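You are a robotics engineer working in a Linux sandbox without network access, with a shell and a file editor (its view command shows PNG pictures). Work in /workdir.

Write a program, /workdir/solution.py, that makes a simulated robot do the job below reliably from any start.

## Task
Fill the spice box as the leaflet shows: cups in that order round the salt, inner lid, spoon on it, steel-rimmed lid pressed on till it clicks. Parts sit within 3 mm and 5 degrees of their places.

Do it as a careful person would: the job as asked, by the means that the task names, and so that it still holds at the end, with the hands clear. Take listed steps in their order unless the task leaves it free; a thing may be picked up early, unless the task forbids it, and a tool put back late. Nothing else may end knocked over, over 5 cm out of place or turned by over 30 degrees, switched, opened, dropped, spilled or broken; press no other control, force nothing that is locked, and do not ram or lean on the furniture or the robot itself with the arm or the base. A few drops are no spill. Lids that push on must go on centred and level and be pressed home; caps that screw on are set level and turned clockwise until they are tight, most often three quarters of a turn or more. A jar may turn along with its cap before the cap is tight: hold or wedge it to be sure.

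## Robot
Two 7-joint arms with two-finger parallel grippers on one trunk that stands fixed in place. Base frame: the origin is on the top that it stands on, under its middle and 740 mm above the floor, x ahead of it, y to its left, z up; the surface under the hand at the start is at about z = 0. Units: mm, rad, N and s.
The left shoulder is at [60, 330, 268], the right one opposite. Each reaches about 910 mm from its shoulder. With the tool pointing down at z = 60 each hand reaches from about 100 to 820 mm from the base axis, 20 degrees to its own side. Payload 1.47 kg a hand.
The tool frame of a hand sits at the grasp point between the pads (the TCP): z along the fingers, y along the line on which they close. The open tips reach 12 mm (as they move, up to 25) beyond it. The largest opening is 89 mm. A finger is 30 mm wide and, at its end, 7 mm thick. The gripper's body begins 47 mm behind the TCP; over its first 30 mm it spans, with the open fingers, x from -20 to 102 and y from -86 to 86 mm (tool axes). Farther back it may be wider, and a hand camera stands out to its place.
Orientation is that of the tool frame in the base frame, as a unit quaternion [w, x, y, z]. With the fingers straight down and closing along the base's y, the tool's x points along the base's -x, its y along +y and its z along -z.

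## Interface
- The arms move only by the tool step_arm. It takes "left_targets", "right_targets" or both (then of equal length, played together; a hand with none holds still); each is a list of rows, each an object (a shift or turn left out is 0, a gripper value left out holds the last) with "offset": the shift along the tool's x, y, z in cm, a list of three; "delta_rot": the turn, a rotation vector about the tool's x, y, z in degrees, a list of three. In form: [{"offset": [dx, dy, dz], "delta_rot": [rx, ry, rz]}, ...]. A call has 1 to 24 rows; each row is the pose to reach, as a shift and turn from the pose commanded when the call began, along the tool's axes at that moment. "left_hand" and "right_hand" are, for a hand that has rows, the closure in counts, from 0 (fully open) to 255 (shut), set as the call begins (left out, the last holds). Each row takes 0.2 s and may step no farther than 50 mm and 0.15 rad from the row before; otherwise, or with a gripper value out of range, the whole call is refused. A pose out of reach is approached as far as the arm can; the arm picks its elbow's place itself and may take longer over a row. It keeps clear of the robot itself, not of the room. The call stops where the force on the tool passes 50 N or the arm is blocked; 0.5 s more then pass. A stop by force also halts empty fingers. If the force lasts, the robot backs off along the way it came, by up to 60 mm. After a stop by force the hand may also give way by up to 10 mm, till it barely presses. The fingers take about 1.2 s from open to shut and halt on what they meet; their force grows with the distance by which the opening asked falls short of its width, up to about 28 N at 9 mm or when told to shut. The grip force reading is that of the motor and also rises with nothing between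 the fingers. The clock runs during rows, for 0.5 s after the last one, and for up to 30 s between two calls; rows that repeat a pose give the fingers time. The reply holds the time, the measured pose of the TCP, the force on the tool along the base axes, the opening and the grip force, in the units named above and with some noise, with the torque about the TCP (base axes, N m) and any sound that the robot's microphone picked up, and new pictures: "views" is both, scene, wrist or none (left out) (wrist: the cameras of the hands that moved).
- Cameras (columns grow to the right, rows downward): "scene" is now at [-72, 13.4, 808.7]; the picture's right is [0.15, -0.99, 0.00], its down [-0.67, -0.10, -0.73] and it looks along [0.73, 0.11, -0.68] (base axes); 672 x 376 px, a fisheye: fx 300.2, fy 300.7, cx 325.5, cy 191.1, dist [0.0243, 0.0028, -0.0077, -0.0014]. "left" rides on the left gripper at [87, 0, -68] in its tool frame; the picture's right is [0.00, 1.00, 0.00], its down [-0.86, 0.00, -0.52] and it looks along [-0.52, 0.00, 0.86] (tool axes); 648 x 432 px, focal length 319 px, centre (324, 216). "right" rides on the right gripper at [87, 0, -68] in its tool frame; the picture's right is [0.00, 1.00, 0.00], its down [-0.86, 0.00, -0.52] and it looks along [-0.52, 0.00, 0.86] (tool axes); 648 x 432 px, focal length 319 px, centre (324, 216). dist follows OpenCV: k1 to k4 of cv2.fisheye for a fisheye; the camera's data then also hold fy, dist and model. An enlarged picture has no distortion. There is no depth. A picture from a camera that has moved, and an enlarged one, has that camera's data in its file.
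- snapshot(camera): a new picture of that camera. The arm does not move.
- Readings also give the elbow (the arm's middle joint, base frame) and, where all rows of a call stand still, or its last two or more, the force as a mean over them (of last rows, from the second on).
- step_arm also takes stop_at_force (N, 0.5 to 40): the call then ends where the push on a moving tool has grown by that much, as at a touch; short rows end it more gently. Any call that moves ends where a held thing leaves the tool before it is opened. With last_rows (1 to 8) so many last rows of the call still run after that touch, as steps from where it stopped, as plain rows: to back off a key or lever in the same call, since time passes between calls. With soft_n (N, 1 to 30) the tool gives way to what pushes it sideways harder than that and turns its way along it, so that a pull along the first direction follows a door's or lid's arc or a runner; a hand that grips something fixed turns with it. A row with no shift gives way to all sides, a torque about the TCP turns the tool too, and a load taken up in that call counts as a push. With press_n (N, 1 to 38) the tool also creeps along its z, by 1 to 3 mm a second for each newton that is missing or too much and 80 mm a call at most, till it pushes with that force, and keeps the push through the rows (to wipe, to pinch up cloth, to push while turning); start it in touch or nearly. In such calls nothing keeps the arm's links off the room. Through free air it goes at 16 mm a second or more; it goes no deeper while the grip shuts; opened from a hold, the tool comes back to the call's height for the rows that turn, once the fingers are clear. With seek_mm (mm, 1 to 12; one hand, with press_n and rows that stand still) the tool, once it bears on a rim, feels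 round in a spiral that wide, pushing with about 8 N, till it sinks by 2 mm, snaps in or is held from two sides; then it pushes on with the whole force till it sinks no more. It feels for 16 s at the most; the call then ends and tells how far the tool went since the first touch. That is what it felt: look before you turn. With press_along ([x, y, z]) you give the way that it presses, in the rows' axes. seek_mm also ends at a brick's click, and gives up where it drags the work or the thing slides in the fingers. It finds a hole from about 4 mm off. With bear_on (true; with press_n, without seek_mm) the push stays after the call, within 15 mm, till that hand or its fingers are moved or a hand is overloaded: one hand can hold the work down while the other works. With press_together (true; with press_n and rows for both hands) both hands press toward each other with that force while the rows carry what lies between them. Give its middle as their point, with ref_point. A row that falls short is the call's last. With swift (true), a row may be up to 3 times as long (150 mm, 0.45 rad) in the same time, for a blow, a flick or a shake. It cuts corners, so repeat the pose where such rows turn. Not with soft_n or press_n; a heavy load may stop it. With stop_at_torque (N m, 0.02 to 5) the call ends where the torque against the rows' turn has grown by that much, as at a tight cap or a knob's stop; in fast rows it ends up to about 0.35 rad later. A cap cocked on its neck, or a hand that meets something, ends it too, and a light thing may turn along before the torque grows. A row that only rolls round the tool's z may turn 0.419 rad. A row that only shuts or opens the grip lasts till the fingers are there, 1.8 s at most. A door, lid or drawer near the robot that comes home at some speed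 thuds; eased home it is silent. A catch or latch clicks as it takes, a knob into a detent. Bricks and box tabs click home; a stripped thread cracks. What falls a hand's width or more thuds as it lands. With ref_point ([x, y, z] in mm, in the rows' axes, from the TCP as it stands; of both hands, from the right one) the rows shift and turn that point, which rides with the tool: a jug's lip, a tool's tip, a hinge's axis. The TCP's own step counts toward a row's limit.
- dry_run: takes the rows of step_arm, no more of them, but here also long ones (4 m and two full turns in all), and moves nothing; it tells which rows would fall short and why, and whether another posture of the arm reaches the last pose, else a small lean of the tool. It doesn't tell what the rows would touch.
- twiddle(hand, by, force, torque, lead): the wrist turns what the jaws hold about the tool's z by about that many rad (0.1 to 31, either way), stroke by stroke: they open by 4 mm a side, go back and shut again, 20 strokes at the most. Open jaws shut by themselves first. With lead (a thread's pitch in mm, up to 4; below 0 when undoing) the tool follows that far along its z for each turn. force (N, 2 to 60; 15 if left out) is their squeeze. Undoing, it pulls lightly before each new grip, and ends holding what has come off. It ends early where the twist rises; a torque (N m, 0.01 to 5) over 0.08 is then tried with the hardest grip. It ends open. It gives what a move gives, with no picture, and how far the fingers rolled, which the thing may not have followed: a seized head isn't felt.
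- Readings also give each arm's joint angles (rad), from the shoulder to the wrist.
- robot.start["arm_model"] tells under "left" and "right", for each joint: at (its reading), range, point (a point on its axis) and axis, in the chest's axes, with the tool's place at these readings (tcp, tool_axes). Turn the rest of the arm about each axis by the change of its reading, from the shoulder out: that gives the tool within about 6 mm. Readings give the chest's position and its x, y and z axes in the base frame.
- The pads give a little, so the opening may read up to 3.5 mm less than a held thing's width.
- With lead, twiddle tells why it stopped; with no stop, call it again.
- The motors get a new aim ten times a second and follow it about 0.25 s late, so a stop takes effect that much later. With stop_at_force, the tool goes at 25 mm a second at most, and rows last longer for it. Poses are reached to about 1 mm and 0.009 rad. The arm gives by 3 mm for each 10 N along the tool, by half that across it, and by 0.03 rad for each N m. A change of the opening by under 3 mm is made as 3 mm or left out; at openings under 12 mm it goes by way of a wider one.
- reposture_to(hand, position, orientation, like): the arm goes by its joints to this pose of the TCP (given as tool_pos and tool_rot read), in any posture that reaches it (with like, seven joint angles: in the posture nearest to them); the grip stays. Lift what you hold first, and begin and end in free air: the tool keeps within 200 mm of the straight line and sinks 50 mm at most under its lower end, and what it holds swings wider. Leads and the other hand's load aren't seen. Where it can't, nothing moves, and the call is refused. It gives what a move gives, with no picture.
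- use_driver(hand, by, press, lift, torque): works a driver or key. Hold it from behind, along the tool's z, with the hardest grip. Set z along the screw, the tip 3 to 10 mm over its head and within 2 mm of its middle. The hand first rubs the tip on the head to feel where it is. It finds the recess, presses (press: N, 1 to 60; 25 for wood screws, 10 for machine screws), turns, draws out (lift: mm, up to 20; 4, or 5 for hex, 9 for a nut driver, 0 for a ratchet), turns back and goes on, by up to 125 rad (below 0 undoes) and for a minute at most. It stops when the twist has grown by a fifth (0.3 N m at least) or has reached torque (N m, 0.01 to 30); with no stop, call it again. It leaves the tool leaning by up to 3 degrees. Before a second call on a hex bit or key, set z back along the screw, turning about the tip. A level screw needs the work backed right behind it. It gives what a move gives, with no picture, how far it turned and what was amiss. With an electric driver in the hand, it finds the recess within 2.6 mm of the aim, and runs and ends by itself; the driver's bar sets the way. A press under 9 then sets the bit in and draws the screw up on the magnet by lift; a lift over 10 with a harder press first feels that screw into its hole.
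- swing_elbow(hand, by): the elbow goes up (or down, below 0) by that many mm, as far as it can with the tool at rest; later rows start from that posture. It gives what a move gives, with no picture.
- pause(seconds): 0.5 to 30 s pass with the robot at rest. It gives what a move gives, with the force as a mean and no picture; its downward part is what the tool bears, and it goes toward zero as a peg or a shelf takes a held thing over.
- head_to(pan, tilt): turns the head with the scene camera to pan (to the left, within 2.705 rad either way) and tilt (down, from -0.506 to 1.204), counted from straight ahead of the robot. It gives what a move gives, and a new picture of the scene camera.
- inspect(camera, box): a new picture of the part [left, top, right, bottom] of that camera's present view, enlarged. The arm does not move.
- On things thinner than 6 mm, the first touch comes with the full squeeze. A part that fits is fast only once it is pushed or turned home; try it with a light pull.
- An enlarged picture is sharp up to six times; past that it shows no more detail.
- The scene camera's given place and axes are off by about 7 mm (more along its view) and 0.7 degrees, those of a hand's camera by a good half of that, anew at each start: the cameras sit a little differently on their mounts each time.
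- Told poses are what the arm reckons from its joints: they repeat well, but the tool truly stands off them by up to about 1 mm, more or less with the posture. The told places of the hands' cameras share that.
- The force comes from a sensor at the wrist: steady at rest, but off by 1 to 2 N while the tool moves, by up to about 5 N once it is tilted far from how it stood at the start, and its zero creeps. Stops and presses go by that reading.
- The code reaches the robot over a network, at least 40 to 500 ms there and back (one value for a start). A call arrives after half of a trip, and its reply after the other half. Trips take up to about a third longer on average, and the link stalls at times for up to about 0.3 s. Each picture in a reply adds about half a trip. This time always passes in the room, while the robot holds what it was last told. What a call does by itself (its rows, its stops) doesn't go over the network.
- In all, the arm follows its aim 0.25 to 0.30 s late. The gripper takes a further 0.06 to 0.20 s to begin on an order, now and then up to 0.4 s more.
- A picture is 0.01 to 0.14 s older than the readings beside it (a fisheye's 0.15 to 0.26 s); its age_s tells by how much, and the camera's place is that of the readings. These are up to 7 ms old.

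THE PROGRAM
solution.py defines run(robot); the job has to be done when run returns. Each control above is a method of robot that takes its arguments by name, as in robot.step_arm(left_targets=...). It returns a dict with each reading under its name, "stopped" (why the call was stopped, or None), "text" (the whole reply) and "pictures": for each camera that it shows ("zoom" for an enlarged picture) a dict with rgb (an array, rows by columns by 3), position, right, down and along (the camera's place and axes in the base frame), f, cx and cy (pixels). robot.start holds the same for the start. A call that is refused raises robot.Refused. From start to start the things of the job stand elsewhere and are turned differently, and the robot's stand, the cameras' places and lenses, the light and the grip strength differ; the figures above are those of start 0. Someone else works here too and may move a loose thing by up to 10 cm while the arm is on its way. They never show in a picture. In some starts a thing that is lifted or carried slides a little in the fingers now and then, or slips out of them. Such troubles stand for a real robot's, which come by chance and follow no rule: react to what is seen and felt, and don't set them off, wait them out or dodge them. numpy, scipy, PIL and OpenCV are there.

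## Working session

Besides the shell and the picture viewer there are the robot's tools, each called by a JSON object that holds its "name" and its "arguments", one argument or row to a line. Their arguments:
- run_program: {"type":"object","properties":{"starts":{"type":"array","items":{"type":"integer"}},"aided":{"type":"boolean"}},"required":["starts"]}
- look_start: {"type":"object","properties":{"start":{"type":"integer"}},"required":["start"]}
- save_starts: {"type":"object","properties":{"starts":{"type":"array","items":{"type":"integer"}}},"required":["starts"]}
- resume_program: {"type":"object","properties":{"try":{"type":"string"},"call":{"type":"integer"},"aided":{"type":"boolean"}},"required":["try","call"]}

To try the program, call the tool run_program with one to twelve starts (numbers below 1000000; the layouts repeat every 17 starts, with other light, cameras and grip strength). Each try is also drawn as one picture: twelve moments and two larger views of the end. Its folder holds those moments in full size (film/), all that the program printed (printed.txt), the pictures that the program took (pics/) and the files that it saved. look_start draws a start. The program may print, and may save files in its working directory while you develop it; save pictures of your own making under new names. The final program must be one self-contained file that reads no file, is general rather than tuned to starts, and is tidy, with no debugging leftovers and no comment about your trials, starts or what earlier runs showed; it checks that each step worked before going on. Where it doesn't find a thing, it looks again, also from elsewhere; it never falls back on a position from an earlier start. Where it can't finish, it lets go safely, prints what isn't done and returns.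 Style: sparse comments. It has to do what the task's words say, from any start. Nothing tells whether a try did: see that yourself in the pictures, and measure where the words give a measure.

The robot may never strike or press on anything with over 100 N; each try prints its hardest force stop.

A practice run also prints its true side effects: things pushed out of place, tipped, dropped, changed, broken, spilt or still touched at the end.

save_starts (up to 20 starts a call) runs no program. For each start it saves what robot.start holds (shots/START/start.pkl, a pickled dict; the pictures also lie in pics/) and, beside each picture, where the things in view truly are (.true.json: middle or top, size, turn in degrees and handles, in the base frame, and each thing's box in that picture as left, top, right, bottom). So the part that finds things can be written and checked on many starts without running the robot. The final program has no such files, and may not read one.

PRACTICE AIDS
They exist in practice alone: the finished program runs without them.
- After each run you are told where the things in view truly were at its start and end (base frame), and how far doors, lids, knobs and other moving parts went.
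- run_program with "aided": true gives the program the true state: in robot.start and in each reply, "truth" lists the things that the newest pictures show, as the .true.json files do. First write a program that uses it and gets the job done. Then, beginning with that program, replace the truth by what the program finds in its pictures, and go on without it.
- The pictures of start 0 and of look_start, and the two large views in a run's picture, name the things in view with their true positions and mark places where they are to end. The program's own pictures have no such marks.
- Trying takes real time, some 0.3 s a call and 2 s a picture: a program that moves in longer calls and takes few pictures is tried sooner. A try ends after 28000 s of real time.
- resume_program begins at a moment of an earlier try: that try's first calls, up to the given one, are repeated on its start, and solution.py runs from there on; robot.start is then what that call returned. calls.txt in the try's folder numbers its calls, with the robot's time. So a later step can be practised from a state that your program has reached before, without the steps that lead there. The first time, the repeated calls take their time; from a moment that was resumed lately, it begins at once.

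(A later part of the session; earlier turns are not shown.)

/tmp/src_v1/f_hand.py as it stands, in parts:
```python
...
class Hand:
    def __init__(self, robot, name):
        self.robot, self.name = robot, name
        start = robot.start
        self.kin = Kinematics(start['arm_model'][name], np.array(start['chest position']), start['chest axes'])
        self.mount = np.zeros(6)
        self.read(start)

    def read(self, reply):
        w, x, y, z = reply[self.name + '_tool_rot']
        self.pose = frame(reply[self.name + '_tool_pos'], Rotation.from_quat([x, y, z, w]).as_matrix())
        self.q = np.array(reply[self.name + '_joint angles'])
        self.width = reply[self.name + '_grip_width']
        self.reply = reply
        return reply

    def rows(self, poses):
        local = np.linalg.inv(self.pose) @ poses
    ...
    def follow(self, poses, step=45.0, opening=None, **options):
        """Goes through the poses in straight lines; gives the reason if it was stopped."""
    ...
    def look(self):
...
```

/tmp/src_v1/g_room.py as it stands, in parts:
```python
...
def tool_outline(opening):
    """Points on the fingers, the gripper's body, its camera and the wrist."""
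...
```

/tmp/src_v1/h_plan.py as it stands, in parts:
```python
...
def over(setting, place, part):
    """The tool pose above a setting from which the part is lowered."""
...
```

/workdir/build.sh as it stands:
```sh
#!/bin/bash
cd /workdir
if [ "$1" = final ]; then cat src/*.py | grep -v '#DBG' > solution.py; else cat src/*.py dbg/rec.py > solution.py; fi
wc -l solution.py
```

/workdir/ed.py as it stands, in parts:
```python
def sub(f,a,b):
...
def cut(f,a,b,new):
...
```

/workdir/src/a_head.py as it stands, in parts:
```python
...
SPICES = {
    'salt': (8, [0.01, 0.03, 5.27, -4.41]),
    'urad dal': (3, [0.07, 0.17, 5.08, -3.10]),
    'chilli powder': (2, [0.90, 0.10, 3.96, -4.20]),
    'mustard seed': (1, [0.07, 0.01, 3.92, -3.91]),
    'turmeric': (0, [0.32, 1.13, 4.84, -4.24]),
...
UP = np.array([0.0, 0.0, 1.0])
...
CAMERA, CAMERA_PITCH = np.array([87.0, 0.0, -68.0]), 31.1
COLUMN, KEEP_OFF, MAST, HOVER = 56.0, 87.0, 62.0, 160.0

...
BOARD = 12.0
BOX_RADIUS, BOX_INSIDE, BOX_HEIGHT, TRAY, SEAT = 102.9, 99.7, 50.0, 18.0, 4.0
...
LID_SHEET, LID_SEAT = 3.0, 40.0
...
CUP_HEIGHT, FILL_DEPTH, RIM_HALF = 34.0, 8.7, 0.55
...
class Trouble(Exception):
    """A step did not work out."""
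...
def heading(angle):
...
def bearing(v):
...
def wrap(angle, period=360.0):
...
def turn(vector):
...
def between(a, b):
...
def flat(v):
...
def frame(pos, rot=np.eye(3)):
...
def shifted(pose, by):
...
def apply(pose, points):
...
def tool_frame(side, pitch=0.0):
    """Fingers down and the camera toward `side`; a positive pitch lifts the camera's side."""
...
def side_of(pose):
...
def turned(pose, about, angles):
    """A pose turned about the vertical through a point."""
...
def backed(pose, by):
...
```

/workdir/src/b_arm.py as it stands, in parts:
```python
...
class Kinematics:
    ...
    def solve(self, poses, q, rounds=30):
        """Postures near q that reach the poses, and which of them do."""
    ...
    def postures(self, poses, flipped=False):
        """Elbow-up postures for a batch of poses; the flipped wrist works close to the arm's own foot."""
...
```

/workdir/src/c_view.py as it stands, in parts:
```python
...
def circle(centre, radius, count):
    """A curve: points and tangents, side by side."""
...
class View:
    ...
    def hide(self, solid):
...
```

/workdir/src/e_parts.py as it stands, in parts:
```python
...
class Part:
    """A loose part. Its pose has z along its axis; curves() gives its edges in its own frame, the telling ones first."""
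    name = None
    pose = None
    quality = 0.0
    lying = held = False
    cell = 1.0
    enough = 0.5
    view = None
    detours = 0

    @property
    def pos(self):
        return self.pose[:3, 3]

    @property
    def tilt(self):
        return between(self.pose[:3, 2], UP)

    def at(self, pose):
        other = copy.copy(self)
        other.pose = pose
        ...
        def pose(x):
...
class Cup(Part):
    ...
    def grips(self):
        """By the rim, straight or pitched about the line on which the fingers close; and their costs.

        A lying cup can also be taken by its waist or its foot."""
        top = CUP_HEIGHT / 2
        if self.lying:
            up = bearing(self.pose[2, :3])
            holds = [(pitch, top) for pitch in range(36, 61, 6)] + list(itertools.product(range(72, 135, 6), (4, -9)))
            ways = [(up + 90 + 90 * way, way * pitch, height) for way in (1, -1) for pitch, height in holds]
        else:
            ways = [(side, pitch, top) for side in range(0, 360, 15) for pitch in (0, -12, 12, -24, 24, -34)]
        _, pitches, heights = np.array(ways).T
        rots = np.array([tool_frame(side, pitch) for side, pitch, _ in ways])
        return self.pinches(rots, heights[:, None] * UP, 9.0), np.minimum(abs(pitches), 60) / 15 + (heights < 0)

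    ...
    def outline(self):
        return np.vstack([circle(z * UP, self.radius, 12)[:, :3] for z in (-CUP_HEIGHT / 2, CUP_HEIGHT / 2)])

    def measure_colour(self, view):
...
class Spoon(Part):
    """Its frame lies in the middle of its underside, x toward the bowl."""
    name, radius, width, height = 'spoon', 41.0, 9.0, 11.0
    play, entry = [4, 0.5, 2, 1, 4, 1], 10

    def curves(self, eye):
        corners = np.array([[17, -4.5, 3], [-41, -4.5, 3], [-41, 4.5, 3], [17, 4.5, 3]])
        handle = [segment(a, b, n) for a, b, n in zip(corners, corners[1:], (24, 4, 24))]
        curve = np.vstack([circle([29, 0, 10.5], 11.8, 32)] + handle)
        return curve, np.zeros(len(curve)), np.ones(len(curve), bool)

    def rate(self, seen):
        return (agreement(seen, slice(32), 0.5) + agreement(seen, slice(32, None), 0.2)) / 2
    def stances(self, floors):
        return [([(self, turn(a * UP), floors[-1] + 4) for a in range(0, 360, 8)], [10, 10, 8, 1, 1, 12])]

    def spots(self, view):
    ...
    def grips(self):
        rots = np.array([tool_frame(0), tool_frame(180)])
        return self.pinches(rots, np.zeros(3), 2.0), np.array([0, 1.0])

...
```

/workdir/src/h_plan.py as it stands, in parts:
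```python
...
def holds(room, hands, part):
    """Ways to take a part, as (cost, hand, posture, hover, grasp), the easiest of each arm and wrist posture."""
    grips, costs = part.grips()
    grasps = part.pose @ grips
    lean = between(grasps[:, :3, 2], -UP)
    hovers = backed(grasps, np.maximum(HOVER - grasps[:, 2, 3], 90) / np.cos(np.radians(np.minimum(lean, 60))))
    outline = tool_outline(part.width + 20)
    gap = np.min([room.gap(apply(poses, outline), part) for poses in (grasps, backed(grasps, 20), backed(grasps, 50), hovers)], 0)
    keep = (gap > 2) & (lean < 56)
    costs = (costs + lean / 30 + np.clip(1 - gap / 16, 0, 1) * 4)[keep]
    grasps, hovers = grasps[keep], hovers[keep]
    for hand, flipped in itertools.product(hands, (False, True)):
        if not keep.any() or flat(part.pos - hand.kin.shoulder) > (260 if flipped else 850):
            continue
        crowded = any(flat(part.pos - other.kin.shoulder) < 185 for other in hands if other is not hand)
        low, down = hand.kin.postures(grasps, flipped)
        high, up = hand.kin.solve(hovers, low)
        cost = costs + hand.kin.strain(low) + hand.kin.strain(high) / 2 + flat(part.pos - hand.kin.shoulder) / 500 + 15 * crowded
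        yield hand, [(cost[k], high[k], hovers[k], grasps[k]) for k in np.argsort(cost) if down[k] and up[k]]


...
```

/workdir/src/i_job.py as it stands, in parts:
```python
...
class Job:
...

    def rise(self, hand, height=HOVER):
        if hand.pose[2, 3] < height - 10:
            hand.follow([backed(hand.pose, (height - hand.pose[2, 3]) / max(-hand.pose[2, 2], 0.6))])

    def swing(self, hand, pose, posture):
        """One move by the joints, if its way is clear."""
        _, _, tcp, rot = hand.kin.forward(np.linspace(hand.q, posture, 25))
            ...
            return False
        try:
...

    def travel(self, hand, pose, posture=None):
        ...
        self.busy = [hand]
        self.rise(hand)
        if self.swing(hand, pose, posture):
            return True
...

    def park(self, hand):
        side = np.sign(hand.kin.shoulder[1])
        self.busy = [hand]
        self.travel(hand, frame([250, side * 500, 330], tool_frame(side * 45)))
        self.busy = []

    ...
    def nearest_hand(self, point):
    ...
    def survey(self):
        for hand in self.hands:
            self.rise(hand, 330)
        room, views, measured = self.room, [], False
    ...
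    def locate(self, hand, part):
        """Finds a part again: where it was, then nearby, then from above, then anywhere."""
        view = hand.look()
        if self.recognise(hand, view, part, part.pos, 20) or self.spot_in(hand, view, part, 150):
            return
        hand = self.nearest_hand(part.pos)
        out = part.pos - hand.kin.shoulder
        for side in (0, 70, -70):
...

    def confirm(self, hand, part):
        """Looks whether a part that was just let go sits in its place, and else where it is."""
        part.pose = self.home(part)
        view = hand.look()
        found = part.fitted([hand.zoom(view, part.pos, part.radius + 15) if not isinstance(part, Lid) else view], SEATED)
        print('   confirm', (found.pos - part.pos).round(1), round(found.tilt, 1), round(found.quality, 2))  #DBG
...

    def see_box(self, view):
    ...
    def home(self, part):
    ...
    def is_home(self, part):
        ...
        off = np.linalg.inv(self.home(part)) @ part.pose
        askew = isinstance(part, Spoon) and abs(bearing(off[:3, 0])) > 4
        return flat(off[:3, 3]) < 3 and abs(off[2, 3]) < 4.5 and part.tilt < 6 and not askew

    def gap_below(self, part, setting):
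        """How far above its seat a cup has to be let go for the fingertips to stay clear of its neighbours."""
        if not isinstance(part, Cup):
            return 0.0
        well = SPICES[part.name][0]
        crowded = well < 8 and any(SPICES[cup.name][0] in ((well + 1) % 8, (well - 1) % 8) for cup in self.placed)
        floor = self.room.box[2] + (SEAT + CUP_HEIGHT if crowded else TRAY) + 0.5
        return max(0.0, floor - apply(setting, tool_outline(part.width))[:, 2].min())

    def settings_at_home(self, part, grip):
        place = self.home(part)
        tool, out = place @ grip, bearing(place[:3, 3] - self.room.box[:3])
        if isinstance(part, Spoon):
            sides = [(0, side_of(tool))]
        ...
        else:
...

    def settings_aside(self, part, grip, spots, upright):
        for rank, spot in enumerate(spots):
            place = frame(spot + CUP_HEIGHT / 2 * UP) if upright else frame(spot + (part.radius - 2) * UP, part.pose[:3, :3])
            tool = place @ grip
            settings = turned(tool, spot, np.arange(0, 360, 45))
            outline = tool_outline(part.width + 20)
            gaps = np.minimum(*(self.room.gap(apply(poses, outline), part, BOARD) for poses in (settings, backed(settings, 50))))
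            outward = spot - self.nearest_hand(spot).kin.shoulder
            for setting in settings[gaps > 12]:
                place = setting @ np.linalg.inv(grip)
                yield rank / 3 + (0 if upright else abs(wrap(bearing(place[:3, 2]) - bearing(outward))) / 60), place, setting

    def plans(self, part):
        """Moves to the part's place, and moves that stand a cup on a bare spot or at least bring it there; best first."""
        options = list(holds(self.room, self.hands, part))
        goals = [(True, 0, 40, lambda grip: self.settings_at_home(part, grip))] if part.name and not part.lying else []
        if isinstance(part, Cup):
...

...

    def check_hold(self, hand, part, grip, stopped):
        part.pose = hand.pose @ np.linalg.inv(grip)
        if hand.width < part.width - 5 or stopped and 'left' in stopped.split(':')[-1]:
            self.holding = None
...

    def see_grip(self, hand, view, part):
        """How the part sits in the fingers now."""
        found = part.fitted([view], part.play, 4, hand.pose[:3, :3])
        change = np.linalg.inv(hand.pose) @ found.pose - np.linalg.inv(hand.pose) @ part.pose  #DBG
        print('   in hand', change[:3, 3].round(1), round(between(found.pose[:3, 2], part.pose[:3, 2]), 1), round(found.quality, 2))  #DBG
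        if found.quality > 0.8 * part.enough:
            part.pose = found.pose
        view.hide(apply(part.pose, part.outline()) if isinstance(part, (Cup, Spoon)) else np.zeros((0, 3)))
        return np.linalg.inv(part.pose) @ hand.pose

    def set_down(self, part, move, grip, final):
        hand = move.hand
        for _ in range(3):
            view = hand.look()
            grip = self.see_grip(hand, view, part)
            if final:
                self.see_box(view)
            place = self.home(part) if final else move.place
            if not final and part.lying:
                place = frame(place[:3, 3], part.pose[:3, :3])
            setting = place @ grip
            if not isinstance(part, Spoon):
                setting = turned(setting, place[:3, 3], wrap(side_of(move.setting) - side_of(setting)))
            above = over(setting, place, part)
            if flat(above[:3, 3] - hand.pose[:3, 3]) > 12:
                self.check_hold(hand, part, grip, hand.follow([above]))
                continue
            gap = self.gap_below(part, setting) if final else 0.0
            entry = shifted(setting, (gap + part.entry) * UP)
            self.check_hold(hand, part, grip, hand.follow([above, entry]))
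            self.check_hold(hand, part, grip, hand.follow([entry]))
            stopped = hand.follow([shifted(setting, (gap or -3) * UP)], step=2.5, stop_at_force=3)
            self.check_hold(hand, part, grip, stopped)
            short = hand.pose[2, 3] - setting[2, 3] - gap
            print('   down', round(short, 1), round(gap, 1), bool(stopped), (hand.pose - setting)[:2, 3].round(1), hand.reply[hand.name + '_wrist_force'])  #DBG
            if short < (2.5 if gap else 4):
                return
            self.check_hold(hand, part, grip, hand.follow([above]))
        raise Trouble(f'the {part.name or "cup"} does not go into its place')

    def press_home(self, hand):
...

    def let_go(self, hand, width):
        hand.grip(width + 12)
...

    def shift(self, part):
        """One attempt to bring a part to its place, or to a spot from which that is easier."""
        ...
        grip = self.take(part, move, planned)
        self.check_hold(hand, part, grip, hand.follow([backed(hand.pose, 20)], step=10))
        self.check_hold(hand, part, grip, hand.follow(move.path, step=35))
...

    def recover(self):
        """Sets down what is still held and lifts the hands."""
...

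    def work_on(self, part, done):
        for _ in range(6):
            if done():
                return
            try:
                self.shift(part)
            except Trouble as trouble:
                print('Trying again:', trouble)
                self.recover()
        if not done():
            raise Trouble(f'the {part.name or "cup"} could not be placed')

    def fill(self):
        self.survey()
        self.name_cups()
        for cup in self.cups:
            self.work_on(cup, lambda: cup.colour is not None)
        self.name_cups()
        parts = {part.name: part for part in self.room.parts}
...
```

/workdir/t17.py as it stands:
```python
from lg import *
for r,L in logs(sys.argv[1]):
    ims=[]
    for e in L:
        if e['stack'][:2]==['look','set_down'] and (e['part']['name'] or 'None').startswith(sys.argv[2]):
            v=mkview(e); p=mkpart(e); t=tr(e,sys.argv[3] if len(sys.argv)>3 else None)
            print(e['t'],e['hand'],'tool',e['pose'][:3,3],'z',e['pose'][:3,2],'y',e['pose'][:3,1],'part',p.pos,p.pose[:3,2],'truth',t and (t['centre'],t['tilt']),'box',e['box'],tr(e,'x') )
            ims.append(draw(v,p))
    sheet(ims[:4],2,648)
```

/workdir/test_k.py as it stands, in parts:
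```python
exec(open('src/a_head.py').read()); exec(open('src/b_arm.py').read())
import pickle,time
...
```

View /tmp/o.png

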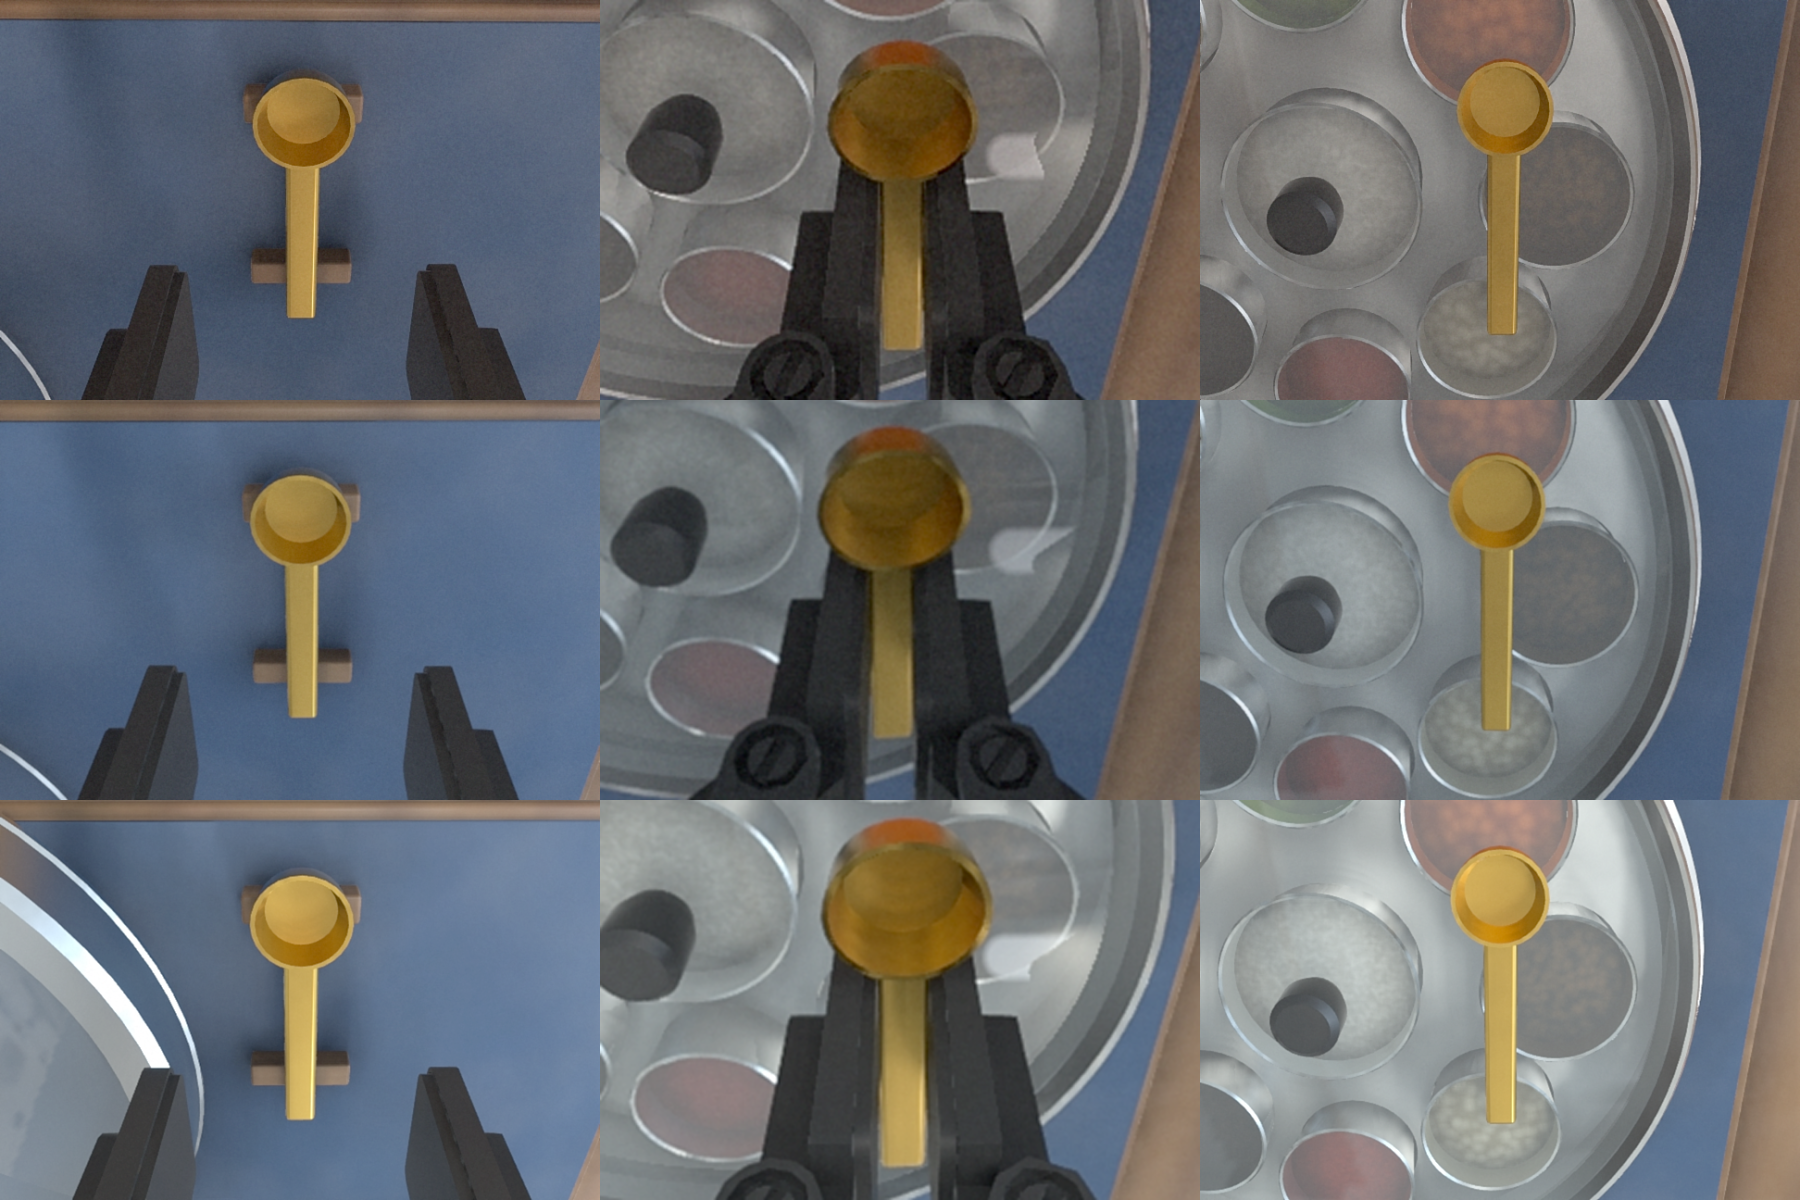

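```bash
cd /workdir && python3 t17.py 016_start16 None mustard\ seed 2>&1 | cut -c1-260
```

```text
118.4 right tool [ 319.4 -251.4  121.7] z [-0.57 -0.58 -0.58] y [-0.71  0.7  -0.  ] part [ 310.69 -259.77   96.32] [ 0. -0.  1.] truth ([162.0, 376.0, 20.0], 84) box [339.47 -49.64  12.    -0.31] None
159.4 left tool [256.9 121.5 117.3] z [ 0.24 -0.03 -0.97] y [ 0.1   0.99 -0.  ] part [270.11 120.73 104.14] [ 0.99 -0.1   0.14] truth ([273.0, 120.0, 95.0], 42) box [339.47 -49.64  12.    -0.31] None
164.6 left tool [256.7 120.2 116.9] z [ 0.24 -0.03 -0.97] y [ 0.1   0.99 -0.  ] part [269.91 119.45 103.74] [ 0.99 -0.1   0.14] truth ([273.0, 119.0, 94.0], 43) box [339.47 -49.64  12.    -0.31] None
169.7 left tool [258.7 121.6 116.8] z [ 0.24 -0.02 -0.97] y [0.1 1.  0. ] part [270.57 121.19 104.42] [ 0.98 -0.1   0.17] truth ([275.0, 120.0, 94.0], 44) box [339.47 -49.64  12.    -0.31] None
```

View /tmp/o.png

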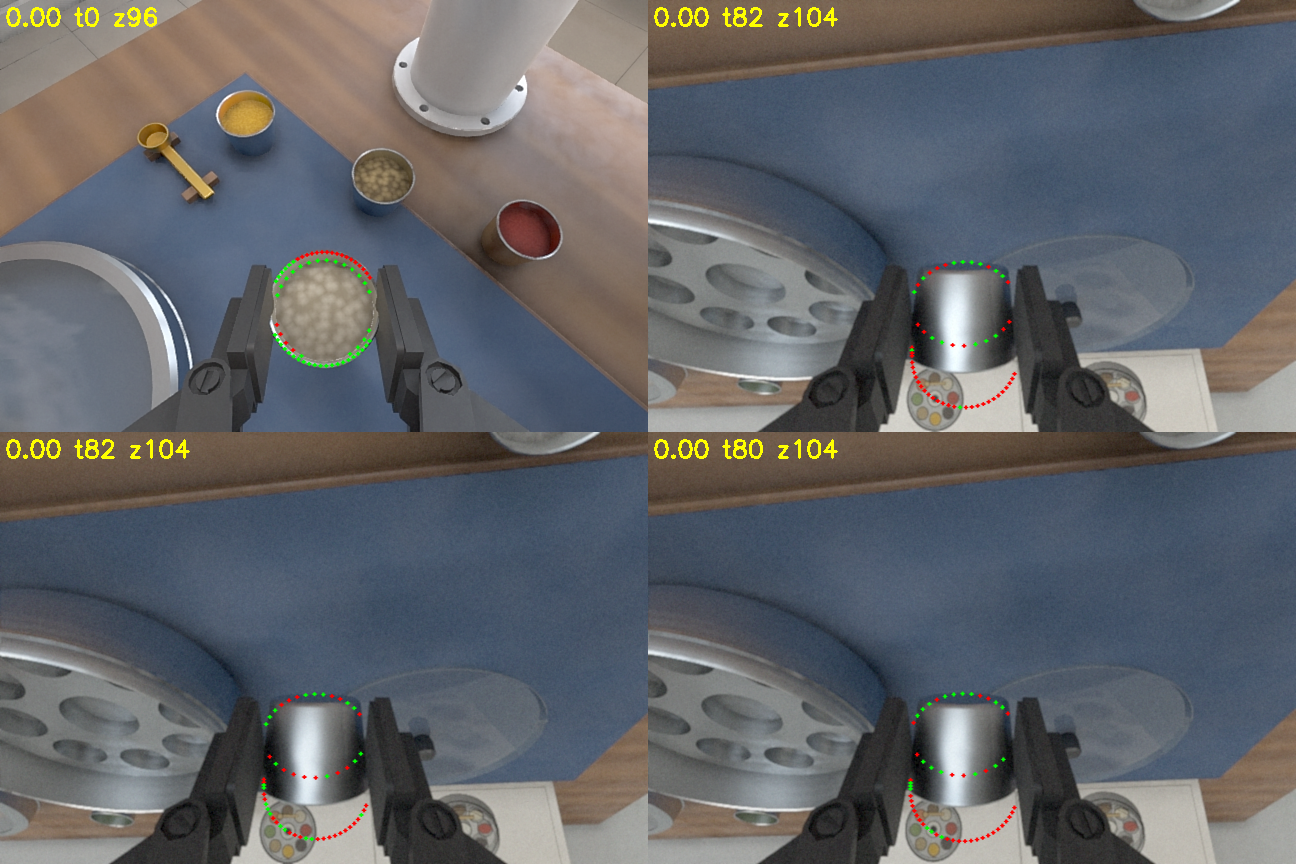

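```bash
cd /workdir && python3 - <<'E'
from ed import *
# parts
sub('e_parts.py',"""            ways = [(side, pitch, top) for side in range(0, 360, 15) for pitch in (0, -12, 12, -24, 24, -34)]
""","""            pitches = (0, -12, 12, -24, 24, -34) + ((34, -44, 44, -56) if self.tilt > 12 else ())
            ways = [(side, pitch, top) for side in range(0, 360, 15) for pitch in pitches]
""")
sub('e_parts.py',"""        return np.vstack([circle(z * UP, self.radius, 12)[:, :3] for z in (-CUP_HEIGHT / 2, CUP_HEIGHT / 2)])
""","""        top = CUP_HEIGHT / 2 * UP
        return np.vstack([circle(top, self.radius, 12), circle(-top, self.radius - 3.5, 12)])[:, :3]
""")
sub('e_parts.py',"""    detours = 0

""","""    detours = 0
    skim = 0.0  # by how much the fingertips may seem to reach into what the part lies on
    slack = 3.0

""")
sub('e_parts.py',"""    play, entry = [4, 0.5, 2, 1, 4, 1], 10
""","""    entry, skim, slack = 10, 13.0, 2.0
""")
sub('e_parts.py',"floors[-1] + 4) for a in range(0, 360, 8)], [10, 10, 8, 1, 1, 12])]\n","""max(floors[0] + LID_SHEET, 16)) for a in range(0, 360, 8)], [10, 10, 8, 1, 1, 12])]

    def in_hand(self, view, axes):
        \"\"\"The fingers hide too much of it; it is measured once it lies on the lid.\"\"\"
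        return self
""")
sub('e_parts.py',"np.zeros(3), 2.0)","np.zeros(3), 1.5)")
# plan
sub('h_plan.py',"""    gap = np.min([room.gap(apply(poses, outline), part) for poses in (grasps, backed(grasps, 20), backed(grasps, 50), hovers)], 0)
""","""    gap = np.min([room.gap(apply(backed(grasps, by), outline), part) for by in (part.skim, 20, 50)]
                 + [room.gap(apply(hovers, outline), part)], 0)
""")
sub('h_plan.py',"""        crowded = any(flat(part.pos - other.kin.shoulder) < 185 for other in hands if other is not hand)
""","""        crowded = sum(np.interp(flat(part.pos - other.kin.shoulder), [180, 190, 220, 240], [15, 3, 3, 0])
                      for other in hands if other is not hand)
""")
sub('h_plan.py',"/ 500 + 15 * crowded","/ 500 + crowded")
# hand
sub('f_hand.py',"""        self.mount = np.zeros(6)
        self.read""","""        self.mount = np.zeros(6)
        self.clicked = False
        self.read""")
sub('f_hand.py',"""        self.reply = reply
""","""        self.reply = reply
        self.clicked |= any(line.startswith('heard') and ('snap' in line or 'click' in line)
                            for line in reply.get('text', '').splitlines())
""")
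# job
cut('i_job.py',"    def rise(self","    def swing(",'''    def rise(self, hand, height):
        if hand.pose[2, 3] < height - 10:
            hand.follow([shifted(hand.pose, (height - hand.pose[2, 3]) * UP)])

''')
cut('i_job.py',"        self.rise(hand)\n","    def park(",'''        self.rise(hand, HOVER)
        if self.swing(hand, pose, posture):
            return True
        self.rise(hand, HIGH)
        high = shifted(pose, (HIGH - pose[2, 3]) * UP)
        (upper,), (ok,) = hand.kin.solve(high[None], posture[None])
        for end in (None, hand.pose, pose):
            if end is not None:
                angle = np.clip(bearing(end[:3, 3] - hand.kin.shoulder), -45, 45)
                via = frame((hand.kin.shoulder + 300 * heading(angle)) * [1, 1, 0] + HIGH * UP, tool_frame(angle))
                if not self.swing(hand, via, hand.kin.postures(via[None])[0][0]):
                    continue
            if self.swing(hand, pose, posture):
                return True
            if ok and pose[2, 3] < HIGH - 50 and self.swing(hand, high, upper):
                hand.follow([pose])
                return np.linalg.norm(hand.pose - pose) < 6
        return False

''')
sub('i_job.py',"frame([250, side * 500, 330], tool_frame(side * 45))","frame([250, side * 500, HIGH], tool_frame(side * 45))")
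sub('i_job.py',"self.rise(hand, 330)","self.rise(hand, HIGH)")
sub('a_head.py',"COLUMN, KEEP_OFF, MAST, HOVER = 56.0, 87.0, 62.0, 160.0","COLUMN, KEEP_OFF, MAST = 56.0, 87.0, 62.0\nHOVER, HIGH = 160.0, 330.0")
sub('i_job.py',"return flat(off[:3, 3]) < 3 and","return flat(off[:3, 3]) < part.slack and")
sub('i_job.py',"abs(bearing(off[:3, 0])) > 4","abs(bearing(off[:3, 0])) > 3.5")
sub('i_job.py',"""        part.pose = self.home(part)
        view = hand.look()
""","""        view = hand.look()
        if isinstance(part, Spoon):
            self.see_box(view)
        part.pose = self.home(part)
""")
cut('i_job.py',"    def gap_below(","    def settings_at_home(",'''    def gap_below(self, part, setting):
        """How far above its seat a part has to be let go for the fingertips to stay clear of what is there."""
        if isinstance(part, Lid):
            return 0.0
        if isinstance(part, Spoon):
            floor = SEAT + CUP_HEIGHT + LID_SHEET
        else:
            well = SPICES[part.name][0]
            crowded = well < 8 and any(SPICES[cup.name][0] in ((well + 1) % 8, (well - 1) % 8) for cup in self.placed)
            floor = SEAT + CUP_HEIGHT if crowded else TRAY
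        return max(0.0, self.room.box[2] + floor + 0.5 - apply(setting, tool_outline(part.width))[:, 2].min())

''')
cut('i_job.py',"    def settings_aside(","    def plans(",'''    def settings_aside(self, part, grip, spots, upright):
        """Ways to leave a cup on a bare spot; one that is let go at a small slant drops onto its foot."""
        pitch = grip[2, 0]
        slants = (0, 12, 24) if upright and abs(pitch) > 0.5 else (0,)
        outline = tool_outline(part.width + 20)
        for (rank, spot), slant in itertools.product(enumerate(spots), slants):
            rot = turn(-np.sign(pitch) * slant * grip[:3, 1]) if upright else part.pose[:3, :3]
            place = frame(spot - (part.outline() @ rot[2]).min() * UP, rot)
            settings = turned(place @ grip, spot, np.arange(0, 360, 45))
            gaps = np.minimum(*(self.room.gap(apply(poses, outline), part, BOARD) for poses in (settings, backed(settings, 50))))
            outward = bearing(spot - self.nearest_hand(spot).kin.shoulder)
            for setting in settings[gaps > 12]:
                place = setting @ np.linalg.inv(grip)
                yield rank / 3 + (slant / 12 if upright else abs(wrap(bearing(place[:3, 2]) - outward)) / 60), place, setting

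''')
sub('i_job.py',"stopped and 'left' in stopped.split(':')[-1]","'held thing' in (stopped or '')")
cut('i_job.py',"    def see_grip(","    def let_go(",'''    def see_grip(self, hand, view, part):
        """How the part sits in the fingers now."""
        found = part.in_hand(view, hand.pose[:3, :3])
        change = np.linalg.inv(hand.pose) @ found.pose - np.linalg.inv(hand.pose) @ part.pose  #DBG
        print('   in hand', change[:3, 3].round(1), round(between(found.pose[:3, 2], part.pose[:3, 2]), 1), round(found.quality, 2))  #DBG
        if found.quality > 0.8 * part.enough:
            part.pose = found.pose
        if not isinstance(part, Lid):
            view.hide(apply(part.pose, part.outline()))
        return np.linalg.inv(part.pose) @ hand.pose

    def line_up(self, part, move):
        """Finds the tool pose that brings the part home, from pictures taken right above the place."""
        hand = move.hand
        for _ in range(3):
            view = hand.look()
            grip = self.see_grip(hand, view, part)
            self.see_box(view)
            place = self.home(part)
            setting = place @ grip
            if not isinstance(part, Spoon):
                setting = turned(setting, place[:3, 3], wrap(side_of(move.setting) - side_of(setting)))
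            above = over(setting, place, part)
            if flat(above[:3, 3] - hand.pose[:3, 3]) < 12:
                return grip, setting, above
            self.carry(hand, part, grip, [above])
        raise Trouble('the box does not stay where it is')

    def put_in(self, part, move):
        """Lowers a part into its place; where it meets an edge, it is tried again a little to either side."""
        hand = move.hand
        for nudge in (0, 2.2, -2.2, 0):
            grip, setting, above = self.line_up(part, move)
            aside = nudge * heading(side_of(setting))
            setting, above = shifted(setting, aside), shifted(above, aside)
            gap = self.gap_below(part, setting)
            entry = shifted(setting, (gap + part.entry) * UP)
            self.carry(hand, part, grip, [above, entry])
            self.carry(hand, part, grip, [entry])
            self.carry(hand, part, grip, [shifted(setting, (gap or -3) * UP)], step=2.5, stop_at_force=3)
            short = hand.pose[2, 3] - setting[2, 3] - gap
            print('   down', round(short, 1), round(gap, 1), bool(hand.reply['stopped']), (hand.pose - setting)[:2, 3].round(1), hand.reply[hand.name + '_wrist_force'])  #DBG
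            if short < (2.5 if gap else 4):
                return
            self.carry(hand, part, grip, [above])
        raise Trouble(f'the {part.name} does not go into its place')

    def put_aside(self, part, move, grip):
        self.carry(move.hand, part, grip, [shifted(move.setting, 22 * UP)])
        self.carry(move.hand, part, grip, [move.hand.pose])
        self.carry(move.hand, part, grip, [shifted(move.setting, -4 * UP)], step=2.5, stop_at_force=3)
        print('   aside', (move.hand.pose - move.setting)[:3, 3].round(1))  #DBG

    def press_home(self, hand):
        for force in (15, 25, 36):
            if not hand.clicked:
                hand.read(self.robot.step_arm(**hand.rows([hand.pose] * 8), press_n=force))
                print('   press', force, hand.pose[:3, 3].round(1), hand.reply[hand.name + '_wrist_force'], hand.clicked)  #DBG
        self.clicked = hand.clicked

''')
cut('i_job.py',"    def check_hold(","    def see_grip(",'''    def carry(self, hand, part, grip, poses, **options):
        """Moves a held part and checks that it is still there."""
        stopped = hand.follow(poses, **options)
        part.pose = hand.pose @ np.linalg.inv(grip)
        if hand.width < part.width - 5 or 'held thing' in (stopped or ''):
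            self.holding = None
            part.pose = shifted(part.pose, (25 - part.pos[2]) * UP)
            raise Trouble(f'the {part.name or "cup"} slipped out of the fingers')

''')
cut('i_job.py',"        self.check_hold(hand, part, grip, hand.follow([backed(hand.pose, 20)]","    def recover(",'''        self.carry(hand, part, grip, [backed(hand.pose, 20)], step=10)
        self.carry(hand, part, grip, move.path, step=35)
        if final:
            hand.clicked = False
            self.put_in(part, move)
            if isinstance(part, OuterLid):
                self.press_home(hand)
            self.let_go(hand, part.width)
            self.confirm(hand, part)
        else:
            part.detours += 1
            self.put_aside(part, move, grip)
            self.let_go(hand, part.width)
            self.locate(hand, part)

''')
cut('i_job.py',"    def work_on(","    def fill(",'''    def work_on(self, part, done):
        lost = False
        for _ in range(7):
            try:
                if lost:
                    self.locate(self.busy[0], part)
                if not done():
                    self.shift(part)
                if done():
                    return
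                lost = False
            except Trouble as trouble:
                print('Trying again:', trouble)
                self.recover()
                lost = True
        raise Trouble(f'the {part.name or "cup"} could not be placed')

''')
E
./build.sh && python3 t11.py 15:cor 16:must 0:cor 2>&1 | cut -c1-170 | grep -v '^    \[' 
```

```text
1552 solution.py
===== 15 coriander seed [ 186. -362.   23.] 32 [-0.53  0.    0.85]
leans<56 187 240
left 12
    18.7 [1.4 1.  0.  0.7 0.  1.5 1.4] side 80 lean 2 vs cup 34
    19.0 [1.4 0.7 0.  1.3 0.  1.  1.6] side 92 lean 8 vs cup 34
    19.9 [1.3 0.7 0.  1.3 0.2 1.1 1.4] side 92 lean 15 vs cup 44
    20.1 [1.3 0.5 0.1 1.7 0.3 0.7 1.5] side 106 lean 22 vs cup 44
  direct 0 [] settings 0
  aside 38 [np.float64(18.9), np.float64(18.9), np.float64(19.0)] 5 settings 948
right 10
    5.4 [-0.4 -0.5 -0.   2.7  0.   1.4 -0.2] side 1 lean 26 vs cup 56
    5.5 [-0.2 -0.6  0.   2.8 -0.   1.4 -0.1] side 14 lean 24 vs cup 56
    5.5 [-0.6 -0.4 -0.1  2.7  0.1  1.4 -0.3] side -12 lean 31 vs cup 56
    5.7 [-0.8 -0.3 -0.1  2.6  0.2  1.5 -0.4] side -26 lean 38 vs cup 56
  direct 0 [] settings 0
  aside 40 [np.float64(6.6), np.float64(6.6), np.float64(6.6)] 5 settings 639
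right 34
    5.3 [-0.8  0.  -0.2  2.5 -2.9 -1.1  2.6] side -26 lean 30 vs cup 44
    5.4 [-0.7 -0.1 -0.1  2.5 -3.  -1.1  2.7] side -12 lean 22 vs cup 44
    5.7 [-0.9 -0.4  0.6  2.6 -3.  -1.   2.7] side 14 lean 12 vs cup 44
    5.8 [-0.8 -0.2 -0.4  2.6 -2.9 -1.1  2.5] side -26 lean 24 vs cup 34
  direct 0 [] settings 0
  aside 40 [np.float64(7.2), np.float64(7.6), np.float64(7.6)] 5 settings 1089
===== 16 mustard seed [162. 376.  20.] 84 [-0.99  0.09  0.1 ]
leans<56 54 54
left 5
    8.8 [-0.6 -0.1  0.5  2.4 -0.1  1.6  3. ] side 151 lean 42 vs cup 126
    9.2 [-0.2 -0.2  0.2  2.5 -0.1  1.5  3. ] side 151 lean 36 vs cup 120
    9.8 [ 1.   0.3 -1.1  2.2  0.   1.7  2.9] side 151 lean 48 vs cup 132
    12.6 [-0.2 -0.3  0.1  2.5 -0.1  1.5  3. ] side 151 lean 36 vs cup 120
  direct 0 [] settings 0
  aside 0 [] 5 settings 0
left 15
    7.8 [ 2.2  0.4 -2.5  2.6 -3.  -1.   2.6] side -29 lean 12 vs cup 96
    9.0 [-0.8 -0.5  0.4  2.7 -3.  -1.   2.5] side -29 lean 6 vs cup 90
    9.0 [-1.  -0.4  0.6  2.7 -3.  -1.   2.5] side -29 lean 12 vs cup 96
    9.3 [-0.2  0.4  0.2  2.   3.  -1.4 -0. ] side 151 lean 42 vs cup 126
  direct 0 [] settings 0
  aside 0 [] 5 settings 0
right 0
  direct 0 [] settings 0
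  aside 0 [] 5 settings 0
===== 0 coriander seed [ 286. -295.   29.] 0 [0. 0. 1.]
leans<56 144 144
left 79
    3.0 [ 1.2  0.8  0.   1.1 -0.   1.2  1.2] side 70 lean 0 vs cup 0
    3.0 [ 1.2  0.8  0.   1.1 -0.   1.2  1. ] side 55 lean 0 vs cup 0
    3.0 [ 1.2  0.8  0.   1.1 -0.   1.2  1.5] side 85 lean 0 vs cup 0
    3.0 [ 1.2  0.8  0.   1.1 -0.   1.2  0.7] side 40 lean 0 vs cup 0
  direct 40 [np.float64(6.6), np.float64(6.6), np.float64(6.6)] settings 240
  aside 40 [np.float64(3.0), np.float64(3.0), np.float64(3.0)] 5 settings 540
right 96
    1.3 [ 0.2 -0.9 -0.   2.9 -0.   1.1  0.7] side -39 lean 0 vs cup 0
    1.3 [ 0.2 -0.9 -0.   2.9 -0.   1.1  0.9] side -54 lean 0 vs cup 0
    1.3 [ 0.2 -0.9 -0.   2.9 -0.   1.1  0.4] side -24 lean 0 vs cup 0
    1.3 [ 0.2 -0.9 -0.   2.9 -0.   1.1  1.2] side -69 lean 0 vs cup 0
  direct 40 [np.float64(5.2), np.float64(5.3), np.float64(5.3)] settings 240
  aside 40 [np.float64(2.3), np.float64(2.3), np.float64(2.3)] 5 settings 544
right 137
    2.3 [-2.4  0.2  2.6  2.5  3.  -0.9 -2.3] side -39 lean 0 vs cup 0
    2.3 [-2.4  0.2  2.6  2.5  3.  -0.9 -2. ] side -54 lean 0 vs cup 0
    2.3 [-2.4  0.2  2.6  2.5  3.  -0.9 -2.5] side -24 lean 0 vs cup 0
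    2.3 [-2.4  0.2  2.6  2.5  3.  -0.9 -1.7] side -69 lean 0 vs cup 0
  direct 40 [np.float64(7.2), np.float64(7.3), np.float64(7.3)] settings 240
  aside 40 [np.float64(4.2), np.float64(4.2), np.float64(4.2)] 5 settings 544
```

```bash
cd /workdir && cp solution.py backup_017.py
```

```text
(no output)
```

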